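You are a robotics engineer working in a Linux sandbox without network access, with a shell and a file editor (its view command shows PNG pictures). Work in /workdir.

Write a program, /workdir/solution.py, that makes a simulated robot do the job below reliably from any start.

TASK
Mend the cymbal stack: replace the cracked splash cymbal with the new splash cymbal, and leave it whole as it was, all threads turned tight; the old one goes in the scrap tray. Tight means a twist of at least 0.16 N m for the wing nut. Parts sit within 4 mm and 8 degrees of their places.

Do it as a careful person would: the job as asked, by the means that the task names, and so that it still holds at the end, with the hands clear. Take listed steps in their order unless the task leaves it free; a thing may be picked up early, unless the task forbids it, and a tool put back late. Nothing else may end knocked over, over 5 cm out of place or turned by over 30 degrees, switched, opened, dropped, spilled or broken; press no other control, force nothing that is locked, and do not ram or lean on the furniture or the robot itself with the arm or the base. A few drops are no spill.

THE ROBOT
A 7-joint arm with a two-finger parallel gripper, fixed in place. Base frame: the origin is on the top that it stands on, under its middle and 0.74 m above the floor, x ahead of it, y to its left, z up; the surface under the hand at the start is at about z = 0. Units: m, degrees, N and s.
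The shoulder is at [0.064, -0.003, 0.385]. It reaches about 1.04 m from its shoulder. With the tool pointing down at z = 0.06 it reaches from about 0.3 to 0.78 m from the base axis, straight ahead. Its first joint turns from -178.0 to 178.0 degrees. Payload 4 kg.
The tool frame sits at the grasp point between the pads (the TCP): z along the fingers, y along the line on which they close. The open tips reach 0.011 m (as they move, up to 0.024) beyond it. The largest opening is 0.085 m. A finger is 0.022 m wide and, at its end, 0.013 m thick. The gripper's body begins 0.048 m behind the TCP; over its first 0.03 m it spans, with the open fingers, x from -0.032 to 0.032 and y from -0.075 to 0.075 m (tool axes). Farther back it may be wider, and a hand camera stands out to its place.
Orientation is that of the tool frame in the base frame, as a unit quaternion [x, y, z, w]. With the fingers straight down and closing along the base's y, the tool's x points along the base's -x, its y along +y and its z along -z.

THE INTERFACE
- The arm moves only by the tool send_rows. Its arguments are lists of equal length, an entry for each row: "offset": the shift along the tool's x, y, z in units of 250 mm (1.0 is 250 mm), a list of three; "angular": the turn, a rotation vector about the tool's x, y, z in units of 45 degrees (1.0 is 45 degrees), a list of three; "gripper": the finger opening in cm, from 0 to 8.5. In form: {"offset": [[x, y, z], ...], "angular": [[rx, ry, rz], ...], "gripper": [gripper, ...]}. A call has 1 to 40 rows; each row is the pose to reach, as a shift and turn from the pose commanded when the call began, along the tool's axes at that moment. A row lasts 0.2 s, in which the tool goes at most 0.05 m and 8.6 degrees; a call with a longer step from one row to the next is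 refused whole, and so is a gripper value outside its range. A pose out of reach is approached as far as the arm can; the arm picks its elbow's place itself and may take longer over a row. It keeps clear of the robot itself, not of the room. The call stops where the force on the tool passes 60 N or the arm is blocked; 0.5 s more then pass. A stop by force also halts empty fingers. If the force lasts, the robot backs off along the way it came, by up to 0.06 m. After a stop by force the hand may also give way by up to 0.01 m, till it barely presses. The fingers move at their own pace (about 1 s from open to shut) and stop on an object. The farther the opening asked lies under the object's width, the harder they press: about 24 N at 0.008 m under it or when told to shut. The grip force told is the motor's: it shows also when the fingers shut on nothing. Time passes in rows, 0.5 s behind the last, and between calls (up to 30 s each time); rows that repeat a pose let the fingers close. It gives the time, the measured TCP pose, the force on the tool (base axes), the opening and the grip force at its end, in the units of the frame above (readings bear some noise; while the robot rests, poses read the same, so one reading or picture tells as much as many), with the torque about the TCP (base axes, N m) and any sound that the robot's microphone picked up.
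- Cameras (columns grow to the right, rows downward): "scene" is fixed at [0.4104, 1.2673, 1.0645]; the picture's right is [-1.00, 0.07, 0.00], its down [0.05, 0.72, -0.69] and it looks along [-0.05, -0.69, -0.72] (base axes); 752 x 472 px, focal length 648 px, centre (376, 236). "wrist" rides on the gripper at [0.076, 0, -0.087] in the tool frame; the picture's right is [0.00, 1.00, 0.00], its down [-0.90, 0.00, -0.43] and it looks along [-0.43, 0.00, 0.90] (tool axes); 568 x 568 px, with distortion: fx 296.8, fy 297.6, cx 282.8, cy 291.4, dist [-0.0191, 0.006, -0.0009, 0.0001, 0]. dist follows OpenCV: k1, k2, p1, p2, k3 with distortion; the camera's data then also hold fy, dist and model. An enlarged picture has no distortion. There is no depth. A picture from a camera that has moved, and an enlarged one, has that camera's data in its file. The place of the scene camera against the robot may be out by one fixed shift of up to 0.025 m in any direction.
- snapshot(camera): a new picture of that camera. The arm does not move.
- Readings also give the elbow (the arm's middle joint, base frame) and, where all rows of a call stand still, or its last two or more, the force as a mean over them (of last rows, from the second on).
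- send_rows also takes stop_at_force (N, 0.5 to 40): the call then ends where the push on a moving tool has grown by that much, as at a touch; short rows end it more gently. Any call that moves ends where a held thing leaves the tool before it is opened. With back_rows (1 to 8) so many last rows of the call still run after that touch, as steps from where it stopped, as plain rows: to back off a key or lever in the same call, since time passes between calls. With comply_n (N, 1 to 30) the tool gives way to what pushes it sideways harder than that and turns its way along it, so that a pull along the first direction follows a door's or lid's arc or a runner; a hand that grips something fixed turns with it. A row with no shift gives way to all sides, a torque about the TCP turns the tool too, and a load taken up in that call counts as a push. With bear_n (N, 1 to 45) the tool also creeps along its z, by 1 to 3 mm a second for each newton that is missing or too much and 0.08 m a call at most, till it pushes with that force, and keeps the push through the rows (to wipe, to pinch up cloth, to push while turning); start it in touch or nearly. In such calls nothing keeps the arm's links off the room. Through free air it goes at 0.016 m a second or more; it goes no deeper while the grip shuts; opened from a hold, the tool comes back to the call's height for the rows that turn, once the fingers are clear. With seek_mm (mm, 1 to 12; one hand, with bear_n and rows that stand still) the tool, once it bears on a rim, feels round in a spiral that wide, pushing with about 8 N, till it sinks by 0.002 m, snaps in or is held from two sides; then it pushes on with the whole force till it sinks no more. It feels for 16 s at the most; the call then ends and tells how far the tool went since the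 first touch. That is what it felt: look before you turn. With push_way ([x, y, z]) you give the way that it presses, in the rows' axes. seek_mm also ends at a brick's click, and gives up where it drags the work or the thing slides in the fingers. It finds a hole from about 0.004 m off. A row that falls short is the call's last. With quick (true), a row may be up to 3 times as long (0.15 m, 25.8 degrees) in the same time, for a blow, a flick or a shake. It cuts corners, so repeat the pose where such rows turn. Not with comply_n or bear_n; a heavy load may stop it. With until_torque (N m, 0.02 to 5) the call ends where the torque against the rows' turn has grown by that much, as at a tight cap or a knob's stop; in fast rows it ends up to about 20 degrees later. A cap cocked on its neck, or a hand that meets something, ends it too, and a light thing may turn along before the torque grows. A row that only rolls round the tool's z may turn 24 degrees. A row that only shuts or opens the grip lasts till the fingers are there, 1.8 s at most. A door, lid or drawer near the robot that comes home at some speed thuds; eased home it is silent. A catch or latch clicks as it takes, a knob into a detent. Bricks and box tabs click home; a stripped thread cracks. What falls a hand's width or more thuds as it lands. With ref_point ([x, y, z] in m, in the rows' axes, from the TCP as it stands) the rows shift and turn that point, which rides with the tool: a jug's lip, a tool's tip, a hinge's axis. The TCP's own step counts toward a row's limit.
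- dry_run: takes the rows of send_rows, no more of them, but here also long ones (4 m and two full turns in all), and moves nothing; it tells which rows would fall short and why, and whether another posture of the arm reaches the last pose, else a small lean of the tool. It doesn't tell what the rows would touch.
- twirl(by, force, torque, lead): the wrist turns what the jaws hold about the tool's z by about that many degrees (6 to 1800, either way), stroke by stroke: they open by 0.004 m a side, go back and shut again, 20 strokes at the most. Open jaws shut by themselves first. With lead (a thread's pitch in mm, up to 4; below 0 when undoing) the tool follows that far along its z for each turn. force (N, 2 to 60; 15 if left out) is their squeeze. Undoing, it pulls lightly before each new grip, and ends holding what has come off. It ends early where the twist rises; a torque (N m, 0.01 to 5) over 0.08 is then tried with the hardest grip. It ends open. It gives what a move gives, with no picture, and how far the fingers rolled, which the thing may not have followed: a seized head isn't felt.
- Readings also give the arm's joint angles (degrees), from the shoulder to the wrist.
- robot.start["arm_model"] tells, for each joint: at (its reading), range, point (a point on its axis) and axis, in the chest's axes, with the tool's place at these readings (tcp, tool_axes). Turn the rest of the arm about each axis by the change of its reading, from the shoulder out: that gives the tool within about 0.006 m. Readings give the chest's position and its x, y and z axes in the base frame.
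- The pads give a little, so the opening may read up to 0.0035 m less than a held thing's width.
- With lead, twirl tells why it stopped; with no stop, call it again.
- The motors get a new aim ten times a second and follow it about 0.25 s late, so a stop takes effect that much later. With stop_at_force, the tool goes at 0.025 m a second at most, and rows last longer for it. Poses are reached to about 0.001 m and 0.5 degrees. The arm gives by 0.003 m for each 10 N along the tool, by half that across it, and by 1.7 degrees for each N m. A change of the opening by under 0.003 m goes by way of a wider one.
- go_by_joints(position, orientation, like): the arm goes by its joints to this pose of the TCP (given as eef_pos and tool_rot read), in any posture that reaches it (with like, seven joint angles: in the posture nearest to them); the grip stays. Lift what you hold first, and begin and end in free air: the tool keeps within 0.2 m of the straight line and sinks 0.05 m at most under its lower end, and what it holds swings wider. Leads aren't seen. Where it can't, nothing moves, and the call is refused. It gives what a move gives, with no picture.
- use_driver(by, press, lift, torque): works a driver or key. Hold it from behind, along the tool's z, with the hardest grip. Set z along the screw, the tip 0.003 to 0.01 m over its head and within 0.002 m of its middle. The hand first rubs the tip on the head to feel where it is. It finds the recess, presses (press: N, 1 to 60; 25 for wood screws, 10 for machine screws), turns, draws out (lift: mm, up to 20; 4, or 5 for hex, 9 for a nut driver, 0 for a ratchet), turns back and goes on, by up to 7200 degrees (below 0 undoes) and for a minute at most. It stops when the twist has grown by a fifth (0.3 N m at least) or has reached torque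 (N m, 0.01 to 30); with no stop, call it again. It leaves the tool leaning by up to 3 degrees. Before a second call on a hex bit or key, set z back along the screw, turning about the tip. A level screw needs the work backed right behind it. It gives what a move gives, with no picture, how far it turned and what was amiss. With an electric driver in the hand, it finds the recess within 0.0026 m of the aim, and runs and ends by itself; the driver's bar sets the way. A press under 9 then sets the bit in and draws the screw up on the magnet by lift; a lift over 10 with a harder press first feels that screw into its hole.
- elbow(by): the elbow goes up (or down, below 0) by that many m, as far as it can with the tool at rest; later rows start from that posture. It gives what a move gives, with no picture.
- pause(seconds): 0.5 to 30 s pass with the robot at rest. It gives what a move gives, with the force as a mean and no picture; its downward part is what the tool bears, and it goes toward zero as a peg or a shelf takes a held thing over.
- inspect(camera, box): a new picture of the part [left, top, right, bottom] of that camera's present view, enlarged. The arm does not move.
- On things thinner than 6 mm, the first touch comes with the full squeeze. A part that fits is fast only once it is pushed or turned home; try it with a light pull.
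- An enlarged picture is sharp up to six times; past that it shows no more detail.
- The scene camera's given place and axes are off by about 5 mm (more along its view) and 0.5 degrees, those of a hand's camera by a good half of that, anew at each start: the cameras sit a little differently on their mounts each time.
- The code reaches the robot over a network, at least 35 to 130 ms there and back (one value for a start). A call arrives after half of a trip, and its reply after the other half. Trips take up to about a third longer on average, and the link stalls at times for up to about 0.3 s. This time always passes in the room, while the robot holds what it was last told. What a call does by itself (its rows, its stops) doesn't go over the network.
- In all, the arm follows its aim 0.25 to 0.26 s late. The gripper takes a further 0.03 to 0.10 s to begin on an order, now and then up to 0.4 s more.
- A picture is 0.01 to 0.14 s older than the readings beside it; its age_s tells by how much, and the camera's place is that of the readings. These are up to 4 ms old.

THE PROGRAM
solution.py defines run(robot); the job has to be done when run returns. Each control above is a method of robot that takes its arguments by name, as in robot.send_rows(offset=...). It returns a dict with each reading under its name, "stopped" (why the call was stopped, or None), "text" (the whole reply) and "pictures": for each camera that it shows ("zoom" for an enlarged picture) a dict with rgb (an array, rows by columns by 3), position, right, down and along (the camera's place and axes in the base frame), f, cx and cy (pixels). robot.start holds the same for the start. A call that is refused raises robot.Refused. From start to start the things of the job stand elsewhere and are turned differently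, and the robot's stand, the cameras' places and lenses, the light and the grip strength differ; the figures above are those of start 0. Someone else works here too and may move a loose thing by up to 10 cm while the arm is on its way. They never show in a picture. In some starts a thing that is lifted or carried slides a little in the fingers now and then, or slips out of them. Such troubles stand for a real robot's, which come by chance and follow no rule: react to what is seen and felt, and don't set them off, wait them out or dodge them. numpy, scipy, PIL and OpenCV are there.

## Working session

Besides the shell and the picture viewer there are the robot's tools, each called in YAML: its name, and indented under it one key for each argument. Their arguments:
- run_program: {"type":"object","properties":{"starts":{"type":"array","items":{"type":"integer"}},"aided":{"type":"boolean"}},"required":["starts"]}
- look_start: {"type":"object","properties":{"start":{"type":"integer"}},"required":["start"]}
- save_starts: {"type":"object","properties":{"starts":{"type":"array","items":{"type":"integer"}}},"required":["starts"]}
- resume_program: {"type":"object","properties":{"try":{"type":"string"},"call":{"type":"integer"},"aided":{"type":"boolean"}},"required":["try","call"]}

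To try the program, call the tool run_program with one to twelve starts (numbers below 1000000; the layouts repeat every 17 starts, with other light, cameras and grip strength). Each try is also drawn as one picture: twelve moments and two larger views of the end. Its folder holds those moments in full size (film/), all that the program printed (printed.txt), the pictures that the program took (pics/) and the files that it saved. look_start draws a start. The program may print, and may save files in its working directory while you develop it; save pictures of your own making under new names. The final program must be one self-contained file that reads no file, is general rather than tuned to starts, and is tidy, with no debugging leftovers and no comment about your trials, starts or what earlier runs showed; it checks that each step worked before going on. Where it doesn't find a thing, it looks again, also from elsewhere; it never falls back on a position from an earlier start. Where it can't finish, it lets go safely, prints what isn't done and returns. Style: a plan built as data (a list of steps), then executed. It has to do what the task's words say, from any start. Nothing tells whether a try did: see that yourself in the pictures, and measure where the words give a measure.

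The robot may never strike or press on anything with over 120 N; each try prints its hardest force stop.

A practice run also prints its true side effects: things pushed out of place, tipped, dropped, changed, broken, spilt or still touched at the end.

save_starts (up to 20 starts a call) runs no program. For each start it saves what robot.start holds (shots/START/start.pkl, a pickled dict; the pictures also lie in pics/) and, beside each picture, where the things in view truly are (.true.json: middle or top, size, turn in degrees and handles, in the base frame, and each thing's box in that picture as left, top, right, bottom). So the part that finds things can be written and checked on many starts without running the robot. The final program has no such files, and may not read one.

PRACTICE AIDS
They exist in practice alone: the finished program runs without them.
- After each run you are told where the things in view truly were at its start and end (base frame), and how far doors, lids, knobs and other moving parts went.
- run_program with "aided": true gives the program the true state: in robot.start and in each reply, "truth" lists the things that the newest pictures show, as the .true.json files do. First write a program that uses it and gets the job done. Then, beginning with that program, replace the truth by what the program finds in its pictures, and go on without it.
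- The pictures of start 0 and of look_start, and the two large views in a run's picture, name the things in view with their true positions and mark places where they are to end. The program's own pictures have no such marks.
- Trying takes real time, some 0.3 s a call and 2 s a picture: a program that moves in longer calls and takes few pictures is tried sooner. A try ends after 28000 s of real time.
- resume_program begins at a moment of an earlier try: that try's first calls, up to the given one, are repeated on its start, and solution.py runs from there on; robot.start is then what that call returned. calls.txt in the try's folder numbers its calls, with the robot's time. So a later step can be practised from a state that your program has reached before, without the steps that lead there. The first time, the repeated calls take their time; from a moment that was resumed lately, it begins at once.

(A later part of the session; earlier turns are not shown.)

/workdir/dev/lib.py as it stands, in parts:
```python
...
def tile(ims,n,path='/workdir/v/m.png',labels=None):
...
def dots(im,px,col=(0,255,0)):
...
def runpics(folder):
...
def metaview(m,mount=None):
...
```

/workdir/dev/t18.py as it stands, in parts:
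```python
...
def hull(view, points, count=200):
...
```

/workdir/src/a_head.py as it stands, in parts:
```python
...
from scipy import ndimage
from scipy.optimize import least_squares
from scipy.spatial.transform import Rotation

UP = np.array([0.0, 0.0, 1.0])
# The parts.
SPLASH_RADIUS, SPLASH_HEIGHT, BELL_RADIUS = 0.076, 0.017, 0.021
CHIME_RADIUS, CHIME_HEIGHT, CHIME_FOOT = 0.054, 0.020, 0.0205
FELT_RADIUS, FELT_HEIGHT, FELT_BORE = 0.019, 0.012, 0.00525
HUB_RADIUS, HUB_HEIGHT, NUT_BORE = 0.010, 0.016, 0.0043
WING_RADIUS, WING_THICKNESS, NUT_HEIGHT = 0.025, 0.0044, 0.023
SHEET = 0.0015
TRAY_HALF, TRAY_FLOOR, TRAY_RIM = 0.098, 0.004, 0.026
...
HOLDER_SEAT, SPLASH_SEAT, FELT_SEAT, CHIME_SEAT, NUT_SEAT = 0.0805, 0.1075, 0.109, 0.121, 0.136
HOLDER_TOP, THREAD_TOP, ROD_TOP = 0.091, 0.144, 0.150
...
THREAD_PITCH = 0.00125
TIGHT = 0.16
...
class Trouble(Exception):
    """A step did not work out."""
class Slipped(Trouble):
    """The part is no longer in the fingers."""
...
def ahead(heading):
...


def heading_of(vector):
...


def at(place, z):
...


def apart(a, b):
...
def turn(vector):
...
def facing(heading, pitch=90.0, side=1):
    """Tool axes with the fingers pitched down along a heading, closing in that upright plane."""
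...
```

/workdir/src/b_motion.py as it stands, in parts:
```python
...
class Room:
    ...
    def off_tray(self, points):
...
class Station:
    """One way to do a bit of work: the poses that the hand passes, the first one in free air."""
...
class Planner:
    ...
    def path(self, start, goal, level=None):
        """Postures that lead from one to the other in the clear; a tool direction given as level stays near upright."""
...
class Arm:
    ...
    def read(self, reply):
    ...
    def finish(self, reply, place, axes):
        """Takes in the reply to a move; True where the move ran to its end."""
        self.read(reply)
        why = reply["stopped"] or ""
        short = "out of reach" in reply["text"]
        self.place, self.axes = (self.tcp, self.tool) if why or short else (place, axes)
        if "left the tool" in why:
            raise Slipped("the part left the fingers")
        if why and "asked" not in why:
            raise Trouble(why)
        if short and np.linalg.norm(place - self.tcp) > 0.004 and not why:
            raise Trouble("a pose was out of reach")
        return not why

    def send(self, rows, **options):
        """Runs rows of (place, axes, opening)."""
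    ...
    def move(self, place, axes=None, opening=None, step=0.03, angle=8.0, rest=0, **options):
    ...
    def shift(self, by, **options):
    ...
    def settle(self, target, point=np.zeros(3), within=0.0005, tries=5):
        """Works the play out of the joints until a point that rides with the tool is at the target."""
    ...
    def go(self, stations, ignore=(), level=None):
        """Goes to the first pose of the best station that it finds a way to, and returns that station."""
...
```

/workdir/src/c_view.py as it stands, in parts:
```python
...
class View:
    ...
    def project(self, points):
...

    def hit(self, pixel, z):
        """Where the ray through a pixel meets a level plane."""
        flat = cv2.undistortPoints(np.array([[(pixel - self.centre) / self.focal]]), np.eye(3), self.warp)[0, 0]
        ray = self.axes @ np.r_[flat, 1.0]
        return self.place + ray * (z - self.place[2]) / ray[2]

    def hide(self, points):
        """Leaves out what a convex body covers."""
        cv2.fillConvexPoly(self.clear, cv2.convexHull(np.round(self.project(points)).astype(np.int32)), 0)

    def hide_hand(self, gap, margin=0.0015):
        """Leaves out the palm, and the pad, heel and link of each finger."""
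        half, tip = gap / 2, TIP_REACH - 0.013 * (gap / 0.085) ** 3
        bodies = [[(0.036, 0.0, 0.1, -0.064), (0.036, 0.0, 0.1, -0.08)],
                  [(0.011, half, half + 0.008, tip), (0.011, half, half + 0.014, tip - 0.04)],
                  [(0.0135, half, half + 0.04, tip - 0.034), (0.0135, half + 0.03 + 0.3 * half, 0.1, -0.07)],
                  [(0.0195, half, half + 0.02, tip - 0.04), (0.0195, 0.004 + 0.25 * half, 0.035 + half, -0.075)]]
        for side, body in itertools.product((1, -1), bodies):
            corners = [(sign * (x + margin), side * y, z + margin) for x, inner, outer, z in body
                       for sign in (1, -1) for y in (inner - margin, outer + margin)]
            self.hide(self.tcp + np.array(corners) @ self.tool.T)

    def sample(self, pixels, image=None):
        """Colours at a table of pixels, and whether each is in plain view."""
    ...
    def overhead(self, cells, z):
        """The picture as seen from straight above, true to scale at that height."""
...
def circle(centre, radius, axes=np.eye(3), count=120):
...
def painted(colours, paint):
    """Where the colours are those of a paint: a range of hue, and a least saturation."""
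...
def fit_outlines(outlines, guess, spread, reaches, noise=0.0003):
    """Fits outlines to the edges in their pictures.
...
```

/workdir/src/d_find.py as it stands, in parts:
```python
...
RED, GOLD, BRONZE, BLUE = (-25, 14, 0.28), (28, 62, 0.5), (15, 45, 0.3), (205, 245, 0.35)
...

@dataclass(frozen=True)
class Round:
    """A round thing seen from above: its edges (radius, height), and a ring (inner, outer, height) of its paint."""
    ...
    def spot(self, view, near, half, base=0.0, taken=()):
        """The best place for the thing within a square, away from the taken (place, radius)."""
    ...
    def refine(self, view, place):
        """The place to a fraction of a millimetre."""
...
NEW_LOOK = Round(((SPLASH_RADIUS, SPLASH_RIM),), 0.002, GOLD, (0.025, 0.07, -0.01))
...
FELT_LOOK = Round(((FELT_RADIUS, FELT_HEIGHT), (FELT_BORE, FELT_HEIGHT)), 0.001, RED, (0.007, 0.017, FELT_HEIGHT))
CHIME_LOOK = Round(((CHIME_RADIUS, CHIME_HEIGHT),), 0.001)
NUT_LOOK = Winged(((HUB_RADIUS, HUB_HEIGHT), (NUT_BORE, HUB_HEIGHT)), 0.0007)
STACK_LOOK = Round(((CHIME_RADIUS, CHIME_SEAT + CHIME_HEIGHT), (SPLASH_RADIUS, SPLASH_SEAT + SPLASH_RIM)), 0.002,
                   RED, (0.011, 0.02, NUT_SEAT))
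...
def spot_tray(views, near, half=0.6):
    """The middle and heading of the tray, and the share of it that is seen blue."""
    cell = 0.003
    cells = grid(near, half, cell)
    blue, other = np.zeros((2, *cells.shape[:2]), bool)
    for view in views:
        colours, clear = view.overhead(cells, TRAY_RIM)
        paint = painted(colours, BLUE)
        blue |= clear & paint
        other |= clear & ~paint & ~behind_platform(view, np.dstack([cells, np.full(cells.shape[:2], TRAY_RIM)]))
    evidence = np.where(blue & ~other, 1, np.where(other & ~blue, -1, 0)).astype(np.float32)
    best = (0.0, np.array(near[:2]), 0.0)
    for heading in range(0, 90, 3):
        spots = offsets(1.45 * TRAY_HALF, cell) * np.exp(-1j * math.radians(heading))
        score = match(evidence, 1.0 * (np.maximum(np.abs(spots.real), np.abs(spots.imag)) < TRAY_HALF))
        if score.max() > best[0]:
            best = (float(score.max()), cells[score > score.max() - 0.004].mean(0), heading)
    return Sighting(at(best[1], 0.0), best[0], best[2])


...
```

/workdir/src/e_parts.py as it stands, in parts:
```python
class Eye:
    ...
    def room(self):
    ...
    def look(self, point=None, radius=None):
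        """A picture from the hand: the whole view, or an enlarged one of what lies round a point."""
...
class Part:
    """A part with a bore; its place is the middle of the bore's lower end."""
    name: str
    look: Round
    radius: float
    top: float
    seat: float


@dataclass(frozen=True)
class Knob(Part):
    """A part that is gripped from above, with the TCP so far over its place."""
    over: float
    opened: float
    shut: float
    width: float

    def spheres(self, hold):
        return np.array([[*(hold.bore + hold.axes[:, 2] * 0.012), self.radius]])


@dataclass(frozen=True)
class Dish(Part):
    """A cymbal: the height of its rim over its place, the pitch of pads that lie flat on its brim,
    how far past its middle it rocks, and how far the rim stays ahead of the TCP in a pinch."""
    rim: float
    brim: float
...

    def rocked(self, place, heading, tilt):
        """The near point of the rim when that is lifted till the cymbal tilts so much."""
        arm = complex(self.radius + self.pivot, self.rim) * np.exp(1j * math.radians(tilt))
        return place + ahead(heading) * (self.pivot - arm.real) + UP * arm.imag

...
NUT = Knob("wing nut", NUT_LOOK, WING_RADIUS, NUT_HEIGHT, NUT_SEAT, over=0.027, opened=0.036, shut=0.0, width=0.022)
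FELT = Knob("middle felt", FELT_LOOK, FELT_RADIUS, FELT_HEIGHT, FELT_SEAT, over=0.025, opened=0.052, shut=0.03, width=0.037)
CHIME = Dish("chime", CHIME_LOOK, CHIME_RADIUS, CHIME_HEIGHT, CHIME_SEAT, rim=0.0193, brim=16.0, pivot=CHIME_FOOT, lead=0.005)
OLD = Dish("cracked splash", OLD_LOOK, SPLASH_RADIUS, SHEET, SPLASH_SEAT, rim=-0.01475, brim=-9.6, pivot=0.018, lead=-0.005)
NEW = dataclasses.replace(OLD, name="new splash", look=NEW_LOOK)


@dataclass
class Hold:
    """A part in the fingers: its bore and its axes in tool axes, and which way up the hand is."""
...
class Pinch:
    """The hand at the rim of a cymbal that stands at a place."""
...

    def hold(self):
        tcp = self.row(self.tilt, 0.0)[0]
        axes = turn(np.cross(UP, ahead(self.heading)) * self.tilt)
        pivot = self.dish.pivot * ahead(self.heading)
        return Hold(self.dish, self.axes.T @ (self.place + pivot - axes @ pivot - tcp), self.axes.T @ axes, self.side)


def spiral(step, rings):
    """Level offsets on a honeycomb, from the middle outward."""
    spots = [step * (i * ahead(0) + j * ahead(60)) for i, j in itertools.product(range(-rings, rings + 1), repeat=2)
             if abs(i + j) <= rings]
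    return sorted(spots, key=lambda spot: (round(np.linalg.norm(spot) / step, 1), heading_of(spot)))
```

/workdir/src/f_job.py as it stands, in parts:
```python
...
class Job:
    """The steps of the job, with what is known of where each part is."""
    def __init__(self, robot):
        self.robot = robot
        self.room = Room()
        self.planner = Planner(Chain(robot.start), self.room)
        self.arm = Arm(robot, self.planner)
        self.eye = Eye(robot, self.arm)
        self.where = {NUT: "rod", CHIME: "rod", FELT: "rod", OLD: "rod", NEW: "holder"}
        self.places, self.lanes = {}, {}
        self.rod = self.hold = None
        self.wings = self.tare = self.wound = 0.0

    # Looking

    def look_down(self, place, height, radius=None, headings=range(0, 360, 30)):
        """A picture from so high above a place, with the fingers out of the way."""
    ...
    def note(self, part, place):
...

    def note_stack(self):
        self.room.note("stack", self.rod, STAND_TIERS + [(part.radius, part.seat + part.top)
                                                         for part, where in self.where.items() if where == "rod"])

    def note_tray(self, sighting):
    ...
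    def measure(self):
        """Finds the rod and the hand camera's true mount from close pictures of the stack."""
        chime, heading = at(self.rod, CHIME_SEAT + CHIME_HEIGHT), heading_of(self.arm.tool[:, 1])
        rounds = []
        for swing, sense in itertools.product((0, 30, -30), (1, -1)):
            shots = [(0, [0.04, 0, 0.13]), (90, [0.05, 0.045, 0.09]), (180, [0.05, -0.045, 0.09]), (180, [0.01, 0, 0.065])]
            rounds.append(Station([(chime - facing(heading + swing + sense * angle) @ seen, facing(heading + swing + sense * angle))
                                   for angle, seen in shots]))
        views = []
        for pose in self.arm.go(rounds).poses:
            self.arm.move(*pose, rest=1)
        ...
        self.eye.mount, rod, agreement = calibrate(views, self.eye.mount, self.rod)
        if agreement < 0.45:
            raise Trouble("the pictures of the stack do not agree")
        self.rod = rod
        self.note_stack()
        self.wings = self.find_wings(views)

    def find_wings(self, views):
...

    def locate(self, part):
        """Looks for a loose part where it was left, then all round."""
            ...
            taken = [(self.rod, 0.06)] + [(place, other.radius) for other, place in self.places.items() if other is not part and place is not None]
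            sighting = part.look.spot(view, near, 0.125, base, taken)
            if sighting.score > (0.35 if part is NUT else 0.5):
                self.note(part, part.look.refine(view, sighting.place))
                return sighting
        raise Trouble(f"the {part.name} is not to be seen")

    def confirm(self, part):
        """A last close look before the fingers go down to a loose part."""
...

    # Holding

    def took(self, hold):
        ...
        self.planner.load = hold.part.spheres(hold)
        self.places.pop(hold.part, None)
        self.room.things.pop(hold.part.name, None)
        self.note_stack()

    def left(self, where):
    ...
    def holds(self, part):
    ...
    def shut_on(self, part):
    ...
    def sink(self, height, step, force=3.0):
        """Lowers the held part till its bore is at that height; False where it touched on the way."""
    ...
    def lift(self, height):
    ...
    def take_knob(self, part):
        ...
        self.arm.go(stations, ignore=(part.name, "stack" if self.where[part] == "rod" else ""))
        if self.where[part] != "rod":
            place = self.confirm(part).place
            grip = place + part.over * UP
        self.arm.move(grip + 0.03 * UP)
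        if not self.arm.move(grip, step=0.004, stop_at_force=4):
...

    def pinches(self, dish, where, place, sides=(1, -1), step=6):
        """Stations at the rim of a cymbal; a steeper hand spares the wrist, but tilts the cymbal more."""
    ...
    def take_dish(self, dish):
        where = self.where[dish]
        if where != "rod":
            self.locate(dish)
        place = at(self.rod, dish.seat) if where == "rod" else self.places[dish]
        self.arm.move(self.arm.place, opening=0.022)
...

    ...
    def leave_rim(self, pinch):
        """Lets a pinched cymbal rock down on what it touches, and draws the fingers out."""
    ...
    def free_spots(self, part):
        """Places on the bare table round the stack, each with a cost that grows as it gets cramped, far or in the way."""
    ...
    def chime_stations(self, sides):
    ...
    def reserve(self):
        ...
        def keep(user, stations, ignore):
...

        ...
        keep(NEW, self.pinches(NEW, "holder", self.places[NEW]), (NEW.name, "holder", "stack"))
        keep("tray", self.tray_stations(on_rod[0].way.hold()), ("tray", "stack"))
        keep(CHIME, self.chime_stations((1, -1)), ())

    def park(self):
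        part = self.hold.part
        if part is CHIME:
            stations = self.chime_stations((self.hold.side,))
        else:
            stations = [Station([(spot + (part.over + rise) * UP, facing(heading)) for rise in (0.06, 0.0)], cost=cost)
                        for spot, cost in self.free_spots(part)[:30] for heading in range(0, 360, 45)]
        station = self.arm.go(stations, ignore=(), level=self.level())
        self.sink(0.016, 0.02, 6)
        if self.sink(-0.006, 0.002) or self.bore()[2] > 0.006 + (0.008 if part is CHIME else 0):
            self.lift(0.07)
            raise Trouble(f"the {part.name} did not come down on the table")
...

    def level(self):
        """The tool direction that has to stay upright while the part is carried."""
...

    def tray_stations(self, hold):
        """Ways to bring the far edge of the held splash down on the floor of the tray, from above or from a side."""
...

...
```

```bash
cd /workdir && python3 - <<'E'
p='src/e_parts.py'; s=open(p).read()
s=s.replace('''    top: float
    seat: float

''','''    top: float
    seat: float

    def fit(self, view, place, axes, frame, spread, trials=(0.0,)):
        """Its place and axes as a picture shows them, and the share of its edges that is seen there.

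        spread tells how far it may be shifted along each axis of the frame and turned about it;
        the fit is begun from each of the trial shifts along the frame's first axis.
        """
        def pose(values):
            return place + frame @ values[:3], turn(frame @ values[3:]) @ axes

        def outlines(values):
            middle, turned = pose(values)
            return [(view, circle(middle + z * turned[:, 2], radius, turned, 60 + int(2400 * radius)), 0.0) for radius, z in self.look.rims]

        fits = [fit_outlines(outlines, np.r_[shift, np.zeros(5)], np.array(spread), (0.004, 0.002, 0.001, 0.0006), 0.0002) for shift in trials]
        values, _, shares = max(fits, key=lambda fit: np.mean(fit[2]))
        return *pose(values), np.mean(shares)

''',1)
open(p,'w').write(s)
E
cat > dev/t21.py <<'E'
import sys; sys.path.insert(0,'/workdir/dev')
from lib import *
P={p.name:p for p in (NEW,OLD,CHIME,FELT,NUT)}
NAMES={NEW.name:('new splash cymbal',0.007),OLD.name:('cracked splash cymbal',0.007),CHIME.name:('cymbal felt',-0.006),FELT.name:('cymbal felt',-0.006),NUT.name:('wing nut',-0.0115)}
rng=np.random.default_rng(0); R={}
for f in sorted(glob.glob('/workdir/runs/021_*')):
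    if f.endswith('25'): continue
    for m in [m for m in runpics(f) if m['hold'] and m['cam']=='zoom']:
        name=m['hold'][0]; T=m['tool']; A=T@np.array(m['hold'][2]); b=m['tcp']+T@np.array(m['hold'][1]); v=metaview(m)
        n,dz=NAMES[name]; t=min(m['T'][n],key=lambda t:np.linalg.norm(np.array(t['centre'])-b)); tb=np.array(t['centre'])+dz*A[:,2]
        for off in (0,1):
            if 'splash' in name:
                part=P[name]; g=tb+T@[off*rng.uniform(-0.008,0.008),0,off*rng.uniform(-0.004,0.004)]
                p,A2,sh=part.fit(v,g,A,T,[0.005,0.001,0.0003,1.2,0.3,1.2],(0,-0.005,0.005,-0.01,0.01))
            elif name=='chime':
                g=b+SHEET*A[:,2]+T@[off*rng.uniform(-0.008,0.008),0,off*rng.uniform(-0.004,0.004)]
                p,A2,sh=FELT.fit(v,g,A,T,[0.005,0.001,0.008,1.2,0.3,1.2],(0,-0.005,0.005,-0.01,0.01))
            else:
                g=b+T@[off*rng.uniform(-0.004,0.004),0,off*rng.uniform(0,0.006)]
                p,A2,sh=P[name].fit(v,g,A,T,[0.003,0.0005,0.003,0.5,4,0.3],(0,-0.005,0.005,-0.01,0.01))
            R.setdefault((name,off),[]).append(np.r_[(p-tb)@T*1e3,Rotation.from_matrix(A2@A.T).as_rotvec(degrees=True)@T,sh,(b-tb)@T*1e3])
for k,e in sorted(R.items()):
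    e=np.array(e); print(k,len(e),'med',np.median(e,0)[:7],'\n      sd',e.std(0)[:6],'max',np.abs(e).max(0)[:6],'minsh %.2f'%e[:,6].min(),'prior sd',e.std(0)[7:])
E
python3 dev/t21.py
```

```text
('chime', 0) 26 med [-0.29 -0.01  0.31 -0.15 -0.    0.03  1.  ] 
      sd [0.43 0.39 0.66 0.2  0.01 0.41] max [1.3  0.76 1.45 0.39 0.02 0.93] minsh 0.94 prior sd [1.12 1.79 1.55]
('chime', 1) 26 med [-0.27 -0.01  0.12 -0.16 -0.    0.04  1.  ] 
      sd [0.47 0.4  1.   0.19 0.01 0.4 ] max [1.13 0.77 2.67 0.41 0.02 0.93] minsh 0.95 prior sd [1.12 1.79 1.55]
('cracked splash', 0) 10 med [ 1.24  0.59 -0.01 -0.32 -0.    0.45  0.93] 
      sd [0.82 0.61 0.   0.38 0.01 0.52] max [2.56 0.92 0.01 0.54 0.01 1.12] minsh 0.72 prior sd [0.59 0.45 0.55]
('cracked splash', 1) 10 med [ 1.28  0.45 -0.04 -0.32 -0.    0.42  0.93] 
      sd [0.76 0.64 2.7  0.41 0.01 0.52] max [1.91 1.06 3.45 0.62 0.01 1.16] minsh 0.72 prior sd [0.59 0.45 0.55]
('middle felt', 0) 24 med [ 0.03 -0.04 -0.25 -0.01  0.2   0.    0.99] 
      sd [0.5  0.38 0.53 0.04 0.41 0.  ] max [1.12 0.71 1.14 0.08 0.82 0.  ] minsh 0.80 prior sd [0.44 0.36 0.32]
('middle felt', 1) 24 med [-0.62 -0.05  0.56 -0.   -0.46 -0.    0.99] 
      sd [0.74 0.38 0.76 0.04 0.54 0.  ] max [2.38 0.7  2.61 0.1  1.56 0.  ] minsh 0.73 prior sd [0.44 0.36 0.32]
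('new splash', 0) 20 med [ 1.24  0.43 -0.   -0.27  0.    0.32  0.94] 
      sd [1.18 0.44 0.   0.36 0.01 0.61] max [4.9  1.3  0.01 0.82 0.01 0.92] minsh 0.75 prior sd [0.73 0.39 2.21]
('new splash', 1) 20 med [ 1.19  0.57  0.87 -0.35  0.    0.3   0.94] 
      sd [1.35 0.43 2.26 0.37 0.01 0.61] max [6.2  1.18 3.9  0.74 0.01 0.91] minsh 0.72 prior sd [0.73 0.39 2.21]
('wing nut', 0) 24 med [ 0.7   0.   -2.08  0.   -2.48  0.    0.71] 
      sd [0.46 0.28 0.55 0.03 1.07 0.  ] max [1.47 0.61 2.92 0.05 3.75 0.  ] minsh 0.59 prior sd [0.47 0.27 0.36]
('wing nut', 1) 24 med [-0.56 -0.08  1.27  0.01 -2.    0.    0.6 ] 
      sd [3.71 0.29 2.65 0.03 1.23 0.  ] max [9.13 0.64 7.37 0.08 3.84 0.  ] minsh 0.40 prior sd [0.47 0.27 0.36]
```

```bash
cd /workdir && cat > dev/t22.py <<'E'
import sys; sys.path.insert(0,'/workdir/dev')
from lib import *
ims=[];V=[]
for f in sorted(glob.glob('/workdir/runs/021_*')):
    if f.endswith('25'): continue
    for m in [m for m in runpics(f) if m['hold'] and m['cam']=='zoom' and m['hold'][0]==NUT.name]:
        T=m['tool']; A=T@np.array(m['hold'][2]); v=metaview(m); b=m['tcp']+T@np.array(m['hold'][1])
        def outl(w): return [(v,circle(b+T@[w[0],0,0]+w[1]*A[:,2],w[2],A),0),(v,circle(b+T@[w[0],0,0]+w[1]*A[:,2],w[3],A),0)]
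        w,sd,sh=fit_outlines(outl,[0,0.0175,0.0102,0.0044],np.array([0.0003,0.002,0.001,0.001]),(0.0012,0.0008,0.0005),0.00015)
        V.append(np.r_[w*1e3,sh]); im=v.rgb.copy()
        for _,p,_ in outl(w): px=v.project(p); dots(im,px[v.sample(px[None])[1][0]][::2])
        ims.append(im[130:530,130:440])
V=np.array(V); print(np.median(V,0),V.std(0)); tile(ims[:10],5)
E
python3 dev/t22.py
```

```text
[ 0.03 16.35 10.89  4.51  0.73  0.97] [0.02 0.43 0.23 0.14 0.17 0.18]
```

View /workdir/v/m.png

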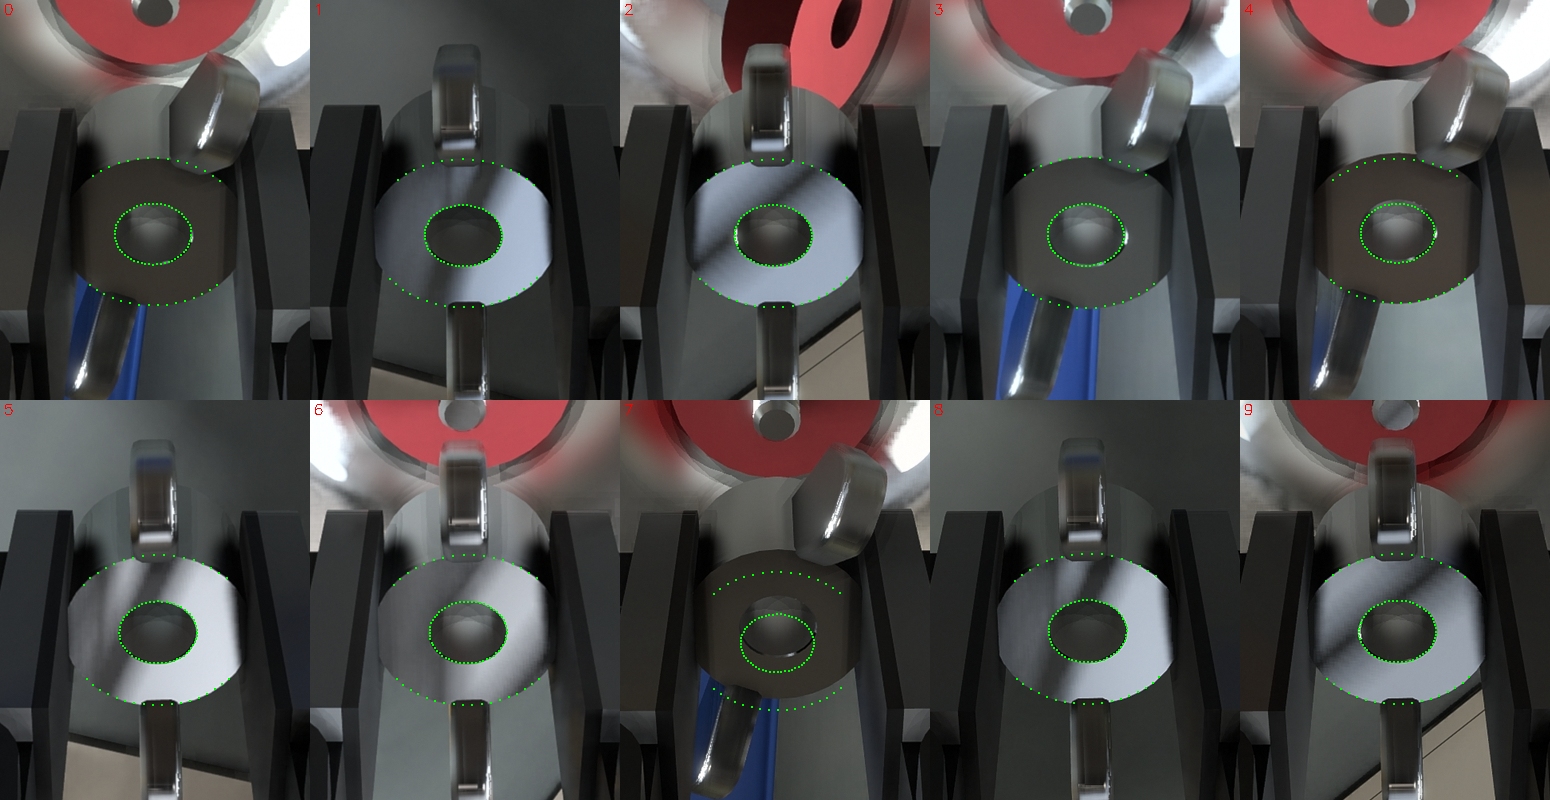

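```bash
cd /workdir && python3 - <<'E'
def sub(p,*pairs):
    s=open(p).read()
    for a,b in pairs:
        assert s.count(a)==1,(p,a,s.count(a)); s=s.replace(a,b)
    open(p,'w').write(s)
def between(p,a,b):
    s=open(p).read(); return s[s.index(a):s.index(b,s.index(a))]
sub('src/a_head.py',("HUB_RADIUS, HUB_HEIGHT, NUT_BORE = 0.010, 0.016, 0.0043","HUB_RADIUS, HUB_HEIGHT, NUT_BORE = 0.011, 0.016, 0.0045"),
    ("SPLASH_RADIUS, SPLASH_HEIGHT, BELL_RADIUS = 0.076, 0.017, 0.021","SPLASH_RADIUS, SPLASH_HEIGHT = 0.076, 0.017"),
    ("from scipy.optimize import least_squares\n",""))
sub('src/b_motion.py',('''        self.place, self.axes = (self.tcp, self.tool) if why or short else (place, axes)
''','''        if "asked" in why and np.allclose(axes, self.axes):
            way = place - self.place
            self.place = self.place + way * np.clip((self.tcp - self.place) @ way / max(way @ way, 1e-9), 0, 1)
        else:
            self.place, self.axes = (self.tcp, self.tool) if why or short else (place, axes)
'''))
sub('src/c_view.py',(between('src/c_view.py','    def hit(self','    def hide(self'),''),
    ('''    def hide_hand(self''','''    def hull(self, points, count):
        """The outline of the convex body round the points, as seen from here."""
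        order = cv2.convexHull(self.project(points).astype(np.float32), returnPoints=False)[:, 0]
        corners = points[np.r_[order, order[0]]]
        along = np.r_[0, np.cumsum(np.linalg.norm(np.diff(corners, axis=0), axis=1))]
        return np.column_stack([np.interp(np.linspace(0, along[-1], count, endpoint=False), along, line) for line in corners.T])

    def hide_hand(self'''))
sub('src/d_find.py',('''CHIME_LOOK =''','''SEATED_FELT_LOOK = dataclasses.replace(FELT_LOOK, rims=FELT_LOOK.rims[:1])
CHIME_LOOK ='''),
 ('''        colours, clear = view.overhead(cells, TRAY_RIM)
        paint = painted(colours, BLUE)
''','''        colours, clear = view.overhead(cells, TRAY_RIM)
        paint = painted(colours, BLUE) & painted(view.overhead(cells, TRAY_FLOOR)[0], BLUE)
'''))
p='src/e_parts.py'
sub(p,(between(p,'    def fit(self, view','@dataclass(frozen=True)\nclass Knob'),'''    def outlines(self, view, place, axes):
        """The edges that it shows in a view, in its own axes."""
        return [circle(z * UP, radius) for radius, z in self.look.rims]

    def fit(self, view, place, axes, frame, spread, trials=(0.0,)):
        """Its place and axes as a picture shows them, and the share of its edges that is seen there.

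        spread tells how far it may be shifted along each axis of the frame and turned about it;
        the fit is begun from each of the trial shifts along the frame's first axis.
        """
        edges = self.outlines(view, place, axes)

        def pose(values):
            return place + frame @ values[:3], turn(frame @ values[3:]) @ axes

        def placed(values):
            middle, turned = pose(values)
            return [(view, middle + edge @ turned.T, 0.0) for edge in edges]

        fits = [fit_outlines(placed, np.r_[shift, np.zeros(5)], np.array(spread), (0.004, 0.002, 0.001, 0.0006), 0.0002) for shift in trials]
        values, _, shares = max(fits, key=lambda fit: np.mean(fit[2]) - 10 * abs(fit[0][0]))
        return (*pose(values), np.mean(shares))


'''),
 ('''    def rocked(self, place''','''    def outlines(self, view, place, axes):
        band = np.vstack([circle((self.rim + z) * UP, self.radius) for z in (-SHEET / 2, SHEET / 2)])
        return [(view.hull(place + band @ axes.T, 240) - place) @ axes]

    def rocked(self, place'''),
 ('''NEW = dataclasses.replace(OLD, name="new splash", look=NEW_LOOK)
''','''NEW = dataclasses.replace(OLD, name="new splash", look=NEW_LOOK)
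LYING = dataclasses.replace(OLD, name="splash that lies on its rim", rim=0.0, pivot=SPLASH_RADIUS)
'''),
 (between(p,'    def hold(self):','def spiral'),'''    def ramp(self):
        """Rows that open the hand and steepen it to a ramp, off which the rim then slides."""
        steps = zip(np.linspace(self.pitch, 45, 7), (0.008, 0.012, 0.016, 0.02, 0.025, 0.03, 0.03))
        rows = [dataclasses.replace(self, pitch=pitch).row(self.tilt, opening) for pitch, opening in steps]
        steps = zip(np.linspace(self.lead, 0.032, 12), np.linspace(self.tilt, 12, 12))
        rows += [dataclasses.replace(self, pitch=45, lead=lead).row(tilt, 0.03) for lead, tilt in steps]
        return rows + [(rows[-1][0] + k * (0.025 * UP - 0.012 * ahead(self.heading)), *rows[-1][1:]) for k in (0, 1, 2, 3)]

    def hold(self):
        """How the cymbal ends up in the fingers; tilted steeply, it slides till its bore meets the pin."""
        tcp = self.row(self.tilt, 0.0)[0]
        axes = turn(np.cross(UP, ahead(self.heading)) * self.tilt)
        pivot = self.dish.pivot * ahead(self.heading)
        bore = self.axes.T @ (self.place + pivot - axes @ pivot - tcp) + [0, 0, 0.004 if self.tilt > 27 else 0.0]
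        return Hold(self.dish, bore, self.axes.T @ axes, self.side)


'''),
 (open(p).read()[open(p).read().index('def spiral'):],'''def spiral(step, rings, heading=0.0, stretch=1.0):
    """Level offsets on a honeycomb, from the middle outward; stretched, it goes farther along the heading than across."""
    way, side = ahead(heading), ahead(heading + 90)
    spots = [(i + j / 2, j * math.sqrt(0.75)) for i, j in itertools.product(range(-2 * rings, 2 * rings + 1), repeat=2)]
    spots = sorted((round(math.hypot(u, v * stretch), 2), math.atan2(v, u), u, v) for u, v in spots)
    return [step * (u * way + v * side) for reach, _, u, v in spots if reach <= rings]


'''))

p='src/f_job.py'
sub(p,('''        self.rod = self.hold = None
        self.wings = self.tare = self.wound = 0.0
''','''        self.rod = self.hold = None
        self.doubted = np.zeros(3)
        self.tare = self.stroke_end = self.turned = 0.0
'''),
 ('''        if agreement < 0.45:''','''        if agreement < 0.62:'''),
 (between(p,'        self.wings = self.find_wings(views)','    def locate'),'''
    def sight_stack(self, view):
        """Makes sure that the stand is where it was, by the topmost cymbal or felt on it."""
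        top = next((part for part in (CHIME, FELT, OLD, NEW) if self.where[part] == "rod"), None)
        look = top.look if isinstance(top, Dish) else SEATED_FELT_LOOK
        sighting = look.spot(view, self.rod, 0.11, top.seat if top else SPLASH_SEAT - FELT_HEIGHT)
        place = at(look.refine(view, sighting.place), 0.0)
        if sighting.score > 0.45 and apart(place, self.rod) > 0.003:
            self.rod = place
            self.note_stack()
            raise Trouble("the stand is no longer where it was")

'''),
 ('''            sighting = part.look.spot(view, near, 0.125, base, taken)
            if sighting.score > (0.35 if part is NUT else 0.5):
                self.note(part, part.look.refine(view, sighting.place))
                return sighting
''','''            for half, least in ((0.01, 0.6), (0.125, 0.4 if part is NUT else 0.5)):
                sighting = part.look.spot(view, near, half, base, taken)
                if sighting.score > least:
                    self.note(part, part.look.refine(view, sighting.place))
                    return sighting
'''),
 (between(p,'    def confirm','    # Holding'),'''    def confirm(self, part, place):
        """A last close look before the fingers go to a part; a place that has been checked anew is trusted."""
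        view = self.eye.look(place + part.top * UP / 2, part.radius + 0.025)
        seen, _, share = part.fit(view, place, np.eye(3), np.eye(3), (0.002, 0.002, 0.0005, 0.7, 0.7, 0.1))
        if share > 0.55 and apart(seen, place) < 0.004:
            return at(seen, place[2])
        if apart(place, self.doubted) < 0.003:
            return place
        self.doubted = place
        if self.where[part] == "rod":
            self.sight_stack(self.look_down(place, 0.3))
        raise Trouble(f"the {part.name} may no longer be where it was")

    def sight_hold(self):
        """Where the held part's bore is seen in tool axes, and its axes; the chime is told by the felt in its cup."""
        hold, tool = self.hold, self.arm.tool
        part, inset = (FELT, SHEET * hold.axes[:, 2] + [0, 0, 0.0006]) if hold.part is CHIME else (hold.part, 0.0)
        if isinstance(hold.part, Knob):
            spread = (0.003, 0.0005, 0.003, 0.5, 4.0, 0.3)
        else:
            spread = (0.005, 0.001, 0.008 if hold.part is CHIME else 0.0003, 1.2, 0.3, 1.2)
        view = self.eye.look(self.bore(), hold.part.radius * 1.25 + 0.012)
        seen, axes, share = part.fit(view, self.arm.tcp + tool @ (hold.bore + inset), tool @ hold.axes, tool, spread,
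                                     (0.0, -0.005, 0.005, -0.01, 0.01))
        return dataclasses.replace(hold, bore=tool.T @ (seen - self.arm.tcp) - inset, axes=tool.T @ axes) if share > 0.7 else None

'''),
 ('''        if self.where[part] != "rod":
            place = self.confirm(part).place
            grip = place + part.over * UP
''','''        place = self.confirm(part, place)
        grip = place + part.over * UP
'''),
 ('''        if where != "rod":
            self.confirm(dish)
''','''        self.confirm(dish, place)
'''),
 ('''        keep("tray", self.tray_stations(on_rod[0].way.hold()), ("tray", "stack"))''','''        keep("tray", self.tray_stations((1, -1)), ("tray", "stack"))'''),
 ('''        part = self.hold.part
        if part is CHIME:
            stations = self.chime_stations((self.hold.side,))
''','''        part = self.hold.part
        if part in (OLD, NEW):
            stations = [station for spot, cost in self.free_spots(part)[:20] for station in self.lay_stations(spot, (self.hold.side,), 30, cost)]
            return self.lay(self.arm.go(stations), "table")
        if part is CHIME:
            stations = self.chime_stations((self.hold.side,))
'''),
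 ('''        if self.sink(-0.006, 0.002) or self.bore()[2] > 0.006 + (0.008 if part is CHIME else 0):
''','''        if self.sink(-0.006, 0.002) or self.bore()[2] > (0.018 if part is CHIME else 0.011):
            self.room.note(f"something under the {part.name}", self.bore(), [(0.04, TRAY_RIM)])
'''),
 (open(p).read()[open(p).read().index('    def tray_stations'):],'''    def lay_stations(self, place, sides, step, cost=0.0, offset=0 * UP):
        """Ways to bring the far edge of a held splash down, so that it comes to lie at a place; an offset is come in from."""
        stations = []
        for heading, pitch, side in itertools.product(range(0, 360, step), (22.0, 17.0), sides):
            pinch = Pinch(LYING, place + offset + 0.003 * ahead(heading), heading, pitch, side, OLD.lead)
            touch, ramp = pinch.row(pinch.tilt, 0.0)[0], pinch.ramp()
            way = [touch + 0.07 * UP - 0.03 * ahead(heading) + 5 * offset, touch + 0.012 * UP + 2.5 * offset, touch + 0.007 * UP]
            if offset @ ahead(heading) < 0.001:
                poses = [(spot, pinch.axes) for spot in way] + [ramp[i][:2] for i in (6, -4, -1)]
                stations.append(Station(poses, pinch, cost + (22 - pitch) / 3))
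        return stations

    def tray_stations(self, sides):
        middle, turned = self.room.tray
        offsets = [0 * UP] + [0.012 * ahead(turned + angle) for angle in range(0, 360, 90)]
        return [station for offset in offsets for station in self.lay_stations(at(middle, TRAY_FLOOR), sides, 10, 1.5 * offset.any(), offset)]

    def lay(self, station, where):
        pinch = station.way
        self.arm.move(*station.poses[1], step=0.015, stop_at_force=3)
        self.arm.move(*station.poses[2], step=0.004, stop_at_force=2)
        self.arm.shift(-0.013 * UP, step=0.002, stop_at_force=2)
        if not self.holds(self.hold.part):
            raise Slipped(f"the {self.hold.part.name} is not in the fingers")
        self.left(where)
        play = self.arm.place - pinch.row(pinch.tilt, 0.0)[0]
        self.arm.send([(place + play, axes, opening) for place, axes, opening in pinch.ramp()])

    def scrap(self):
        station = self.arm.go(self.tray_stations((self.hold.side,)), ignore=("tray",))
        tray = spot_tray([self.eye.look()], self.room.tray[0], 0.26)
        if tray.score > 0.5 and apart(tray.place, self.room.tray[0]) > 0.012:
            self.note_tray(tray)
            raise Trouble("the scrap tray is no longer where it was")
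        self.lay(station, "tray")

    def felt_lies_flat(self):
        """Whether the rod has gone into the felt in the held chime, and has not lifted it."""
        seen = self.sight_hold()
        return seen is not None and abs(seen.bore[1] - self.hold.bore[1]) < 0.0015

    def thread(self):
        """Lowers the held part over the rod, feeling round for its bore."""
        part = self.hold.part
        depth = ROD_TOP - (0.004 if part is NUT else 0.007 if part is CHIME else 0.009)
        self.hold = self.sight_hold() or self.hold
        self.arm.settle(at(self.rod, self.bore()[2]), self.hold.bore, tries=1)
        if self.sink(ROD_TOP + 0.006, 0.005):
            splash = part in (OLD, NEW)
            for offset in spiral(0.0022, 4, heading_of(self.arm.tool[:, 2]), 2.5) if splash else spiral(0.0016, 2):
                self.arm.settle(at(self.rod + offset, ROD_TOP + 0.004), self.hold.bore)
                through = self.sink(depth, 0.001) or (part is NUT and self.bore()[2] < depth + 0.001)
                if through and (part is not CHIME or self.felt_lies_flat()):
                    return
                self.lift(ROD_TOP + 0.004)
                if through:
                    self.hold = self.sight_hold() or self.hold
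        self.lift(0.19)
        raise Trouble(f"the {part.name} does not go over the rod")

    def seat(self):
        """Lowers the threaded part to its seat; where it catches on the rod's sleeve, it feels round for the way on."""
        part, middle, offsets = self.hold.part, self.arm.place, spiral(0.0013, 1)[1:]
        while True:
            touched = not (self.sink(part.seat + 0.005, 0.003) and self.sink(part.seat - 0.005, 0.001))
            if touched and self.bore()[2] < part.seat + 0.0035:
                return
            if not touched or not offsets:
                self.lift(0.19)
                raise Trouble(f"the {part.name} does not seat")
            offsets.sort(key=lambda offset: offset @ self.arm.force)
            self.arm.shift(0.003 * UP)
            self.arm.move(at(middle + offsets.pop(), self.arm.place[2]), step=0.0005, stop_at_force=2)

    def stack(self):
        hold, part = self.hold, self.hold.part
        if isinstance(part, Dish):
            stations = self.pinches(part, "rod", at(self.rod, part.seat), (hold.side,))
            for station in stations:
                station.poses = [(at(self.rod, 0.19) - station.way.axes @ hold.bore, station.way.axes)] + station.poses[2::-1]
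        else:
            stations = [Station([(at(self.rod, z + part.over), facing(heading)) for z in (0.19, part.seat)]) for heading in range(0, 360, 30)]
        station = self.arm.go(stations, ignore=("stack",), level=self.level())
        self.sight_stack(self.eye.look())
        self.thread()
        self.seat()
        self.left("rod")
        if isinstance(part, Dish):
            self.leave_rim(station.way)
        else:
            self.arm.grip(part.opened)
            self.arm.move(at(self.rod, 0.22))

    # The nut: the hand works it in strokes of half a turn; angles count anticlockwise from the stroke's end

    def nut_stations(self, headings, angles):
        """Stations over the rod, with the hand at one of the headings and at one of the angles of its stroke."""
        return [Station([(at(self.rod, z + NUT.over), facing(heading - angle + turned)) for z, turned in
                         ((0.19, angle), (NUT_SEAT, angle), (NUT_SEAT, 90), (NUT_SEAT, 0), (NUT_SEAT, 90), (NUT_SEAT, 180))],
                        (heading - angle, angle), rank / 10)
                for heading in headings for rank, angle in enumerate(angles)]

    def grip_nut(self, angles):
        """Grips the nut on the rod between its wings."""
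        top = at(self.rod, NUT_SEAT + NUT_HEIGHT)
        self.sight_stack(self.look_down(top, 0.2))
        wings = NUT_LOOK.spot(self.eye.look(top, 0.04), self.rod, 0.003, NUT_SEAT).heading
        self.arm.move(self.arm.place, opening=NUT.opened)
        station = self.arm.go(self.nut_stations((wings + 90, wings - 90), angles), ignore=("stack",))
        self.stroke_end, self.turned = station.way
        grip = station.poses[1][0]
        self.arm.move(grip + 0.036 * UP)
        if not self.arm.move(grip, step=0.004, stop_at_force=4):
            self.arm.move(*station.poses[0])
            raise Trouble("the fingers touched the nut from above")
        self.arm.settle(grip)
        self.shut_on(NUT)

    def roll(self, to, step, lead, **options):
        """Rolls the hand to an angle of its stroke, rising by lead for each turn; False where that was cut short."""
        place, start = self.arm.place, self.turned

        def row(angle):
            return at(place, max(place[2] + lead * (angle - start) / 360, NUT_SEAT + NUT.over - 0.001)), facing(self.stroke_end + angle)

        angles = np.linspace(start, to, math.ceil(abs(to - start) / step) + 1)[1:]
        done = self.arm.send([(*row(angle), self.arm.opening) for angle in angles], **options)
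        self.turned = to if done else (heading_of(self.arm.tool[:, 1]) - self.stroke_end + 90) % 360 - 90
        self.arm.place, self.arm.axes = row(self.turned)
        return done

    def wind(self, to, step=22.5, **options):
        """Turns the nut along its thread; a hand that is off centre swings round the rod, which tells where that is."""
        before, start = self.arm.tcp, self.turned
        done = self.roll(to, step, THREAD_PITCH, **options)
        if abs(self.turned - start) > 120:
            self.rod = self.rod + 0.5 * at((before + self.arm.tcp) / 2 - self.rod, 0.0)
        return done

    def grip_anew(self, to):
        """Lets go of the nut, goes to the other end of the stroke and grips it again."""
        self.arm.move(self.arm.place, opening=0.062)
        self.arm.move(at(self.rod, self.arm.place[2]))
        self.roll(to, 22.5, 0.0)
        self.shut_on(NUT)

    def nut_is_fast(self):
        """Tries the nut with a light pull."""
        place = self.arm.place
        self.arm.move(place, rest=3)
        rest, fast = self.arm.force[2], False
        for rise in (0.0015, 0.003, 0.0045):
            self.arm.move(place + rise * UP, rest=3)
            fast = self.arm.force[2] - rest < -2.5
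            if fast:
                break
        self.arm.move(place)
        return fast

    def unscrew(self):
        self.grip_nut(range(0, 101, 20))
        self.wind(self.turned + 50, 8.0)
        strokes = round(2 * (THREAD_TOP - NUT_SEAT) / THREAD_PITCH)
        for stroke in range(2 * strokes):
            self.wind(180)
            if stroke >= strokes - 2 and not self.nut_is_fast():
                break
            self.grip_anew(0)
        else:
            raise Trouble("the nut does not come off")
        self.took(Hold(NUT, np.array([0.0, 0.0, NUT.over]), self.arm.tool.T))
        self.lift(0.19)

    def twist(self, samples=4):
        """The torque about the rod, as a mean."""
        return np.mean([self.arm.read(self.robot.pause(seconds=0.5))["torque"][2] for _ in range(samples)])

    def set_nut_on(self):
        self.stroke_end, self.turned = self.arm.go(self.nut_stations(range(0, 360, 15), [180]), ignore=("stack",)).way
        self.sight_stack(self.eye.look())
        self.tare = self.twist()
        self.thread()
        self.sink(THREAD_TOP - 0.004, 0.001, 4)
        self.left("rod")

    def start_thread(self):
        if not self.holds(NUT):
            self.grip_nut(range(180, 79, -20))
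            if self.nut_is_fast():
                return
        for _ in range(6):
            self.wind(0, 15.0, bear_n=4)
            self.arm.place = at(self.arm.place, self.arm.tcp[2] - 0.001)
            fast = self.nut_is_fast()
            self.grip_anew(180)
            if fast:
                return
        raise Trouble("the nut does not take the thread")

    def nip_up(self):
        """Turns the nut on in small steps till it is tight; False where it turns out to be still running free."""
        for step in range(20):
            if self.turned < 1:
                self.grip_anew(180)
            self.wind(max(self.turned - 5, 0))
            twist = self.twist() - self.tare
            if twist > 1.45 * TIGHT:
                return True
            if step >= 3 and twist < 0.25 * TIGHT:
                break
        return False

    def tighten(self):
        if not self.holds(NUT):
            self.grip_nut(range(180, 79, -20))
        for _ in range(22):
            if self.turned < 1:
                self.grip_anew(180)
            near = self.arm.place[2] - NUT.over < NUT_SEAT + 0.002
            if not self.wind(0, 10.0 if near else 22.5, until_torque=0.1) and self.nip_up():
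                return self.back_off()
        raise Trouble("the nut does not get tight")

    # Steps

    def bring(self, part, goal):
        if self.where[part] == goal:
            return
        if self.hold is None:
            if part is NUT and self.where[part] == "rod":
                self.unscrew()
            else:
                (self.take_dish if isinstance(part, Dish) else self.take_knob)(part)
        {"table": self.park, "tray": self.scrap, "rod": self.set_nut_on if part is NUT else self.stack}[goal]()

    def lies_in_tray(self, view):
        sighting = OLD.look.spot(view, self.room.tray[0], 0.1, TRAY_FLOOR + SPLASH_HEIGHT - SHEET)
        return sighting.score > 0.35 and self.room.off_tray(sighting.place) < -SPLASH_RADIUS / 2

    def check_tray(self):
        if not (self.lies_in_tray(self.eye.look()) or self.lies_in_tray(self.look_down(at(self.room.tray[0], 0.0), 0.36))):
            raise Trouble("the cracked splash is not to be seen in the tray")

    def check_stack(self):
        view = self.look_down(at(self.rod, NUT_SEAT), 0.25, 0.1)
        if STACK_LOOK.spot(view, self.rod, 0.01).score < 0.6 or NUT.look.spot(view, self.rod, 0.01, NUT_SEAT).score < 0.35:
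            raise Trouble("the stack does not look whole")

    # After trouble

    def back_off(self):
        """Takes the fingers off the nut, where they hold it on the rod."""
        if self.hold is None and self.holds(NUT):
            self.arm.grip(0.062)
            self.arm.shift(0.08 * UP)

    def recover(self):
        """Finds out whether a part that left the fingers has fallen back on the rod or the holder, or into the tray."""
        part, last = self.hold.part, at(self.bore(), 0.0)
        seats = {"rod": at(self.rod, THREAD_TOP if part is NUT else part.seat)}
        if part is NEW:
            seats["holder"] = at(self.room.things["holder"][0][0], HOLDER_SEAT)
        self.left("table")
        self.note(part, last)
        self.arm.shift(0.04 * UP, opening=0.062)
        for where, place in seats.items():
            if apart(place, last) < 0.06 and part.look.spot(self.look_down(place, 0.2, part.radius + 0.03), place, 0.004, place[2]).score > 0.5:
                self.forget(part)
                self.where[part] = where
                return self.note_stack() if where == "rod" else self.note(part, place)
        if part is OLD and self.lies_in_tray(self.look_down(at(self.room.tray[0], 0.0), 0.36)):
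            self.forget(part)
            self.where[part] = "tray"

    def let_go(self):
        """Sets down what is still held, and lifts the hand clear."""
        if self.hold is not None:
            self.park()
        self.back_off()
        self.arm.move(at(self.arm.place, max(self.arm.place[2], 0.25)))

    def attempt(self, title, action, *arguments):
        """Runs a step, again where it meets with trouble; False where it could not be done."""
        slipped = False
        for _ in range(5):
            try:
                if slipped and self.hold is not None:
                    self.recover()
                slipped = False
                action(self, *arguments)
                return True
            except (Trouble, self.robot.Refused) as trouble:
                print(f"{title}: {trouble}")
                slipped = isinstance(trouble, Slipped) or (self.hold is not None and not self.holds(self.hold.part))
                try:
                    self.back_off()
                except (Trouble, self.robot.Refused):
                    pass
        return False


# Each step: its title, whether later steps depend on it, what to do and with what.
PLAN = [
    ("find the stack, the new splash and the tray", True, Job.survey),
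    ("measure the stack", True, Job.measure),
    ("plan where parts can be set down", True, Job.reserve),
    ("unscrew the wing nut and set it down", True, Job.bring, NUT, "table"),
    ("take off the chime with the top felt", True, Job.bring, CHIME, "table"),
    ("take off the middle felt", True, Job.bring, FELT, "table"),
    ("put the cracked splash in the scrap tray", True, Job.bring, OLD, "tray"),
    ("see that it lies in the tray", False, Job.check_tray),
    ("put the new splash on the rod", True, Job.bring, NEW, "rod"),
    ("put the middle felt back", True, Job.bring, FELT, "rod"),
    ("put the chime back with the top felt", True, Job.bring, CHIME, "rod"),
    ("set the wing nut on the rod", True, Job.bring, NUT, "rod"),
    ("start it on its thread", True, Job.start_thread),
    ("turn the wing nut tight", True, Job.tighten),
    ("see that the stack is whole", False, Job.check_stack),
]


def run(robot):
    job, undone = Job(robot), []
    for number, (title, needed, *step) in enumerate(PLAN):
        if job.attempt(title, *step):
            continue
        undone.append(title)
        if needed:
            undone += [later[0] for later in PLAN[number + 1:]]
            job.attempt("let go", Job.let_go)
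            break
    print("Not done: " + "; ".join(undone) if undone else "Done.")
'''),
 ('''        self.places.pop(hold.part, None)
        self.room.things.pop(hold.part.name, None)
''','''        self.forget(hold.part)
'''),
 ('''    def note_stack(self):''','''    def forget(self, part):
        self.places.pop(part, None)
        self.room.things.pop(part.name, None)

    def note_stack(self):'''))
E
dev/build.sh; cat dev/t12.py
```

```text
1640 solution.py
__name__='x'
exec(open('/workdir/dev/t11.py').read().split('ims=[]')[0])
ims=[];lab=[]
for s,d,T in logs():
    t0=time.process_time()
    job=mkjob(s,d,T); job.reserve(); pl=job.planner; rod=job.rod; sts=[]; n,o=job.room.wall; print(s,round((heading_of(n)-T['cymbal stand']['yaw']-90+180)%360-180),round(o-rod[:2]@n,2),end=' ')
    def best(name,stations,ignore,col=None):
        r=pl.rank(stations,job.arm.joints,ignore)
        if not r: print(name,'NONE',end='; '); return None
        w=r[0].way
        print(name,round(r[0].cost,1),f"p{w.pitch:.0f}s{w.side}" if isinstance(w,Pinch) else '',end='; ')
        if col: sts.append((r[0],col))
        return r[0]
    for p in (NUT,CHIME,FELT):
        if p is CHIME:
            h=best('chime',job.pinches(CHIME,'rod',at(rod,CHIME.seat)),('stack',)).way.hold()
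            job.where[p]='table'; job.note_stack(); pl.load=CHIME.spheres(h)
            r=best('park',job.chime_stations((h.side,)),(),(255,255,255)); sp=r.way.place; pl.load=np.zeros((0,4))
        else: sp,c=job.free_spots(p)[0]; print(p.name[-4:],round(c,1),end='; ')
        job.where[p]='table'; job.note_stack(); job.note(p,sp)
    h=best('old',job.pinches(OLD,'rod',at(rod,OLD.seat)),('stack',),(255,0,0)).way.hold()
    job.where[OLD]='hand'; job.note_stack(); pl.load=OLD.spheres(h)
    best('tray',job.tray_stations(h),('tray',),(0,100,255)); pl.load=np.zeros((0,4))
    r=best('new',job.pinches(NEW,'holder',job.places[NEW]),(NEW.name,'holder'),(0,255,0))
    if r: best('put',job.pinches(NEW,'rod',at(rod,OLD.seat),(r.way.side,)),('stack',))
    job.where[NEW]=job.where[FELT]='rod'; job.note_stack(); job.room.things.pop(NEW.name)
    best('rechime',job.pinches(CHIME,'table',job.places[CHIME]),(CHIME.name,))
    print(f'{time.process_time()-t0:.0f}s')
    ims.append(draw(job,sts)); lab.append(s)
tile(ims[:16] if 0 else [ims[i] for i in (0,1,2,4,7,8,10,11,12,13,14,16)],4,labels=(0,1,2,4,7,8,10,11,12,13,14,16))
```

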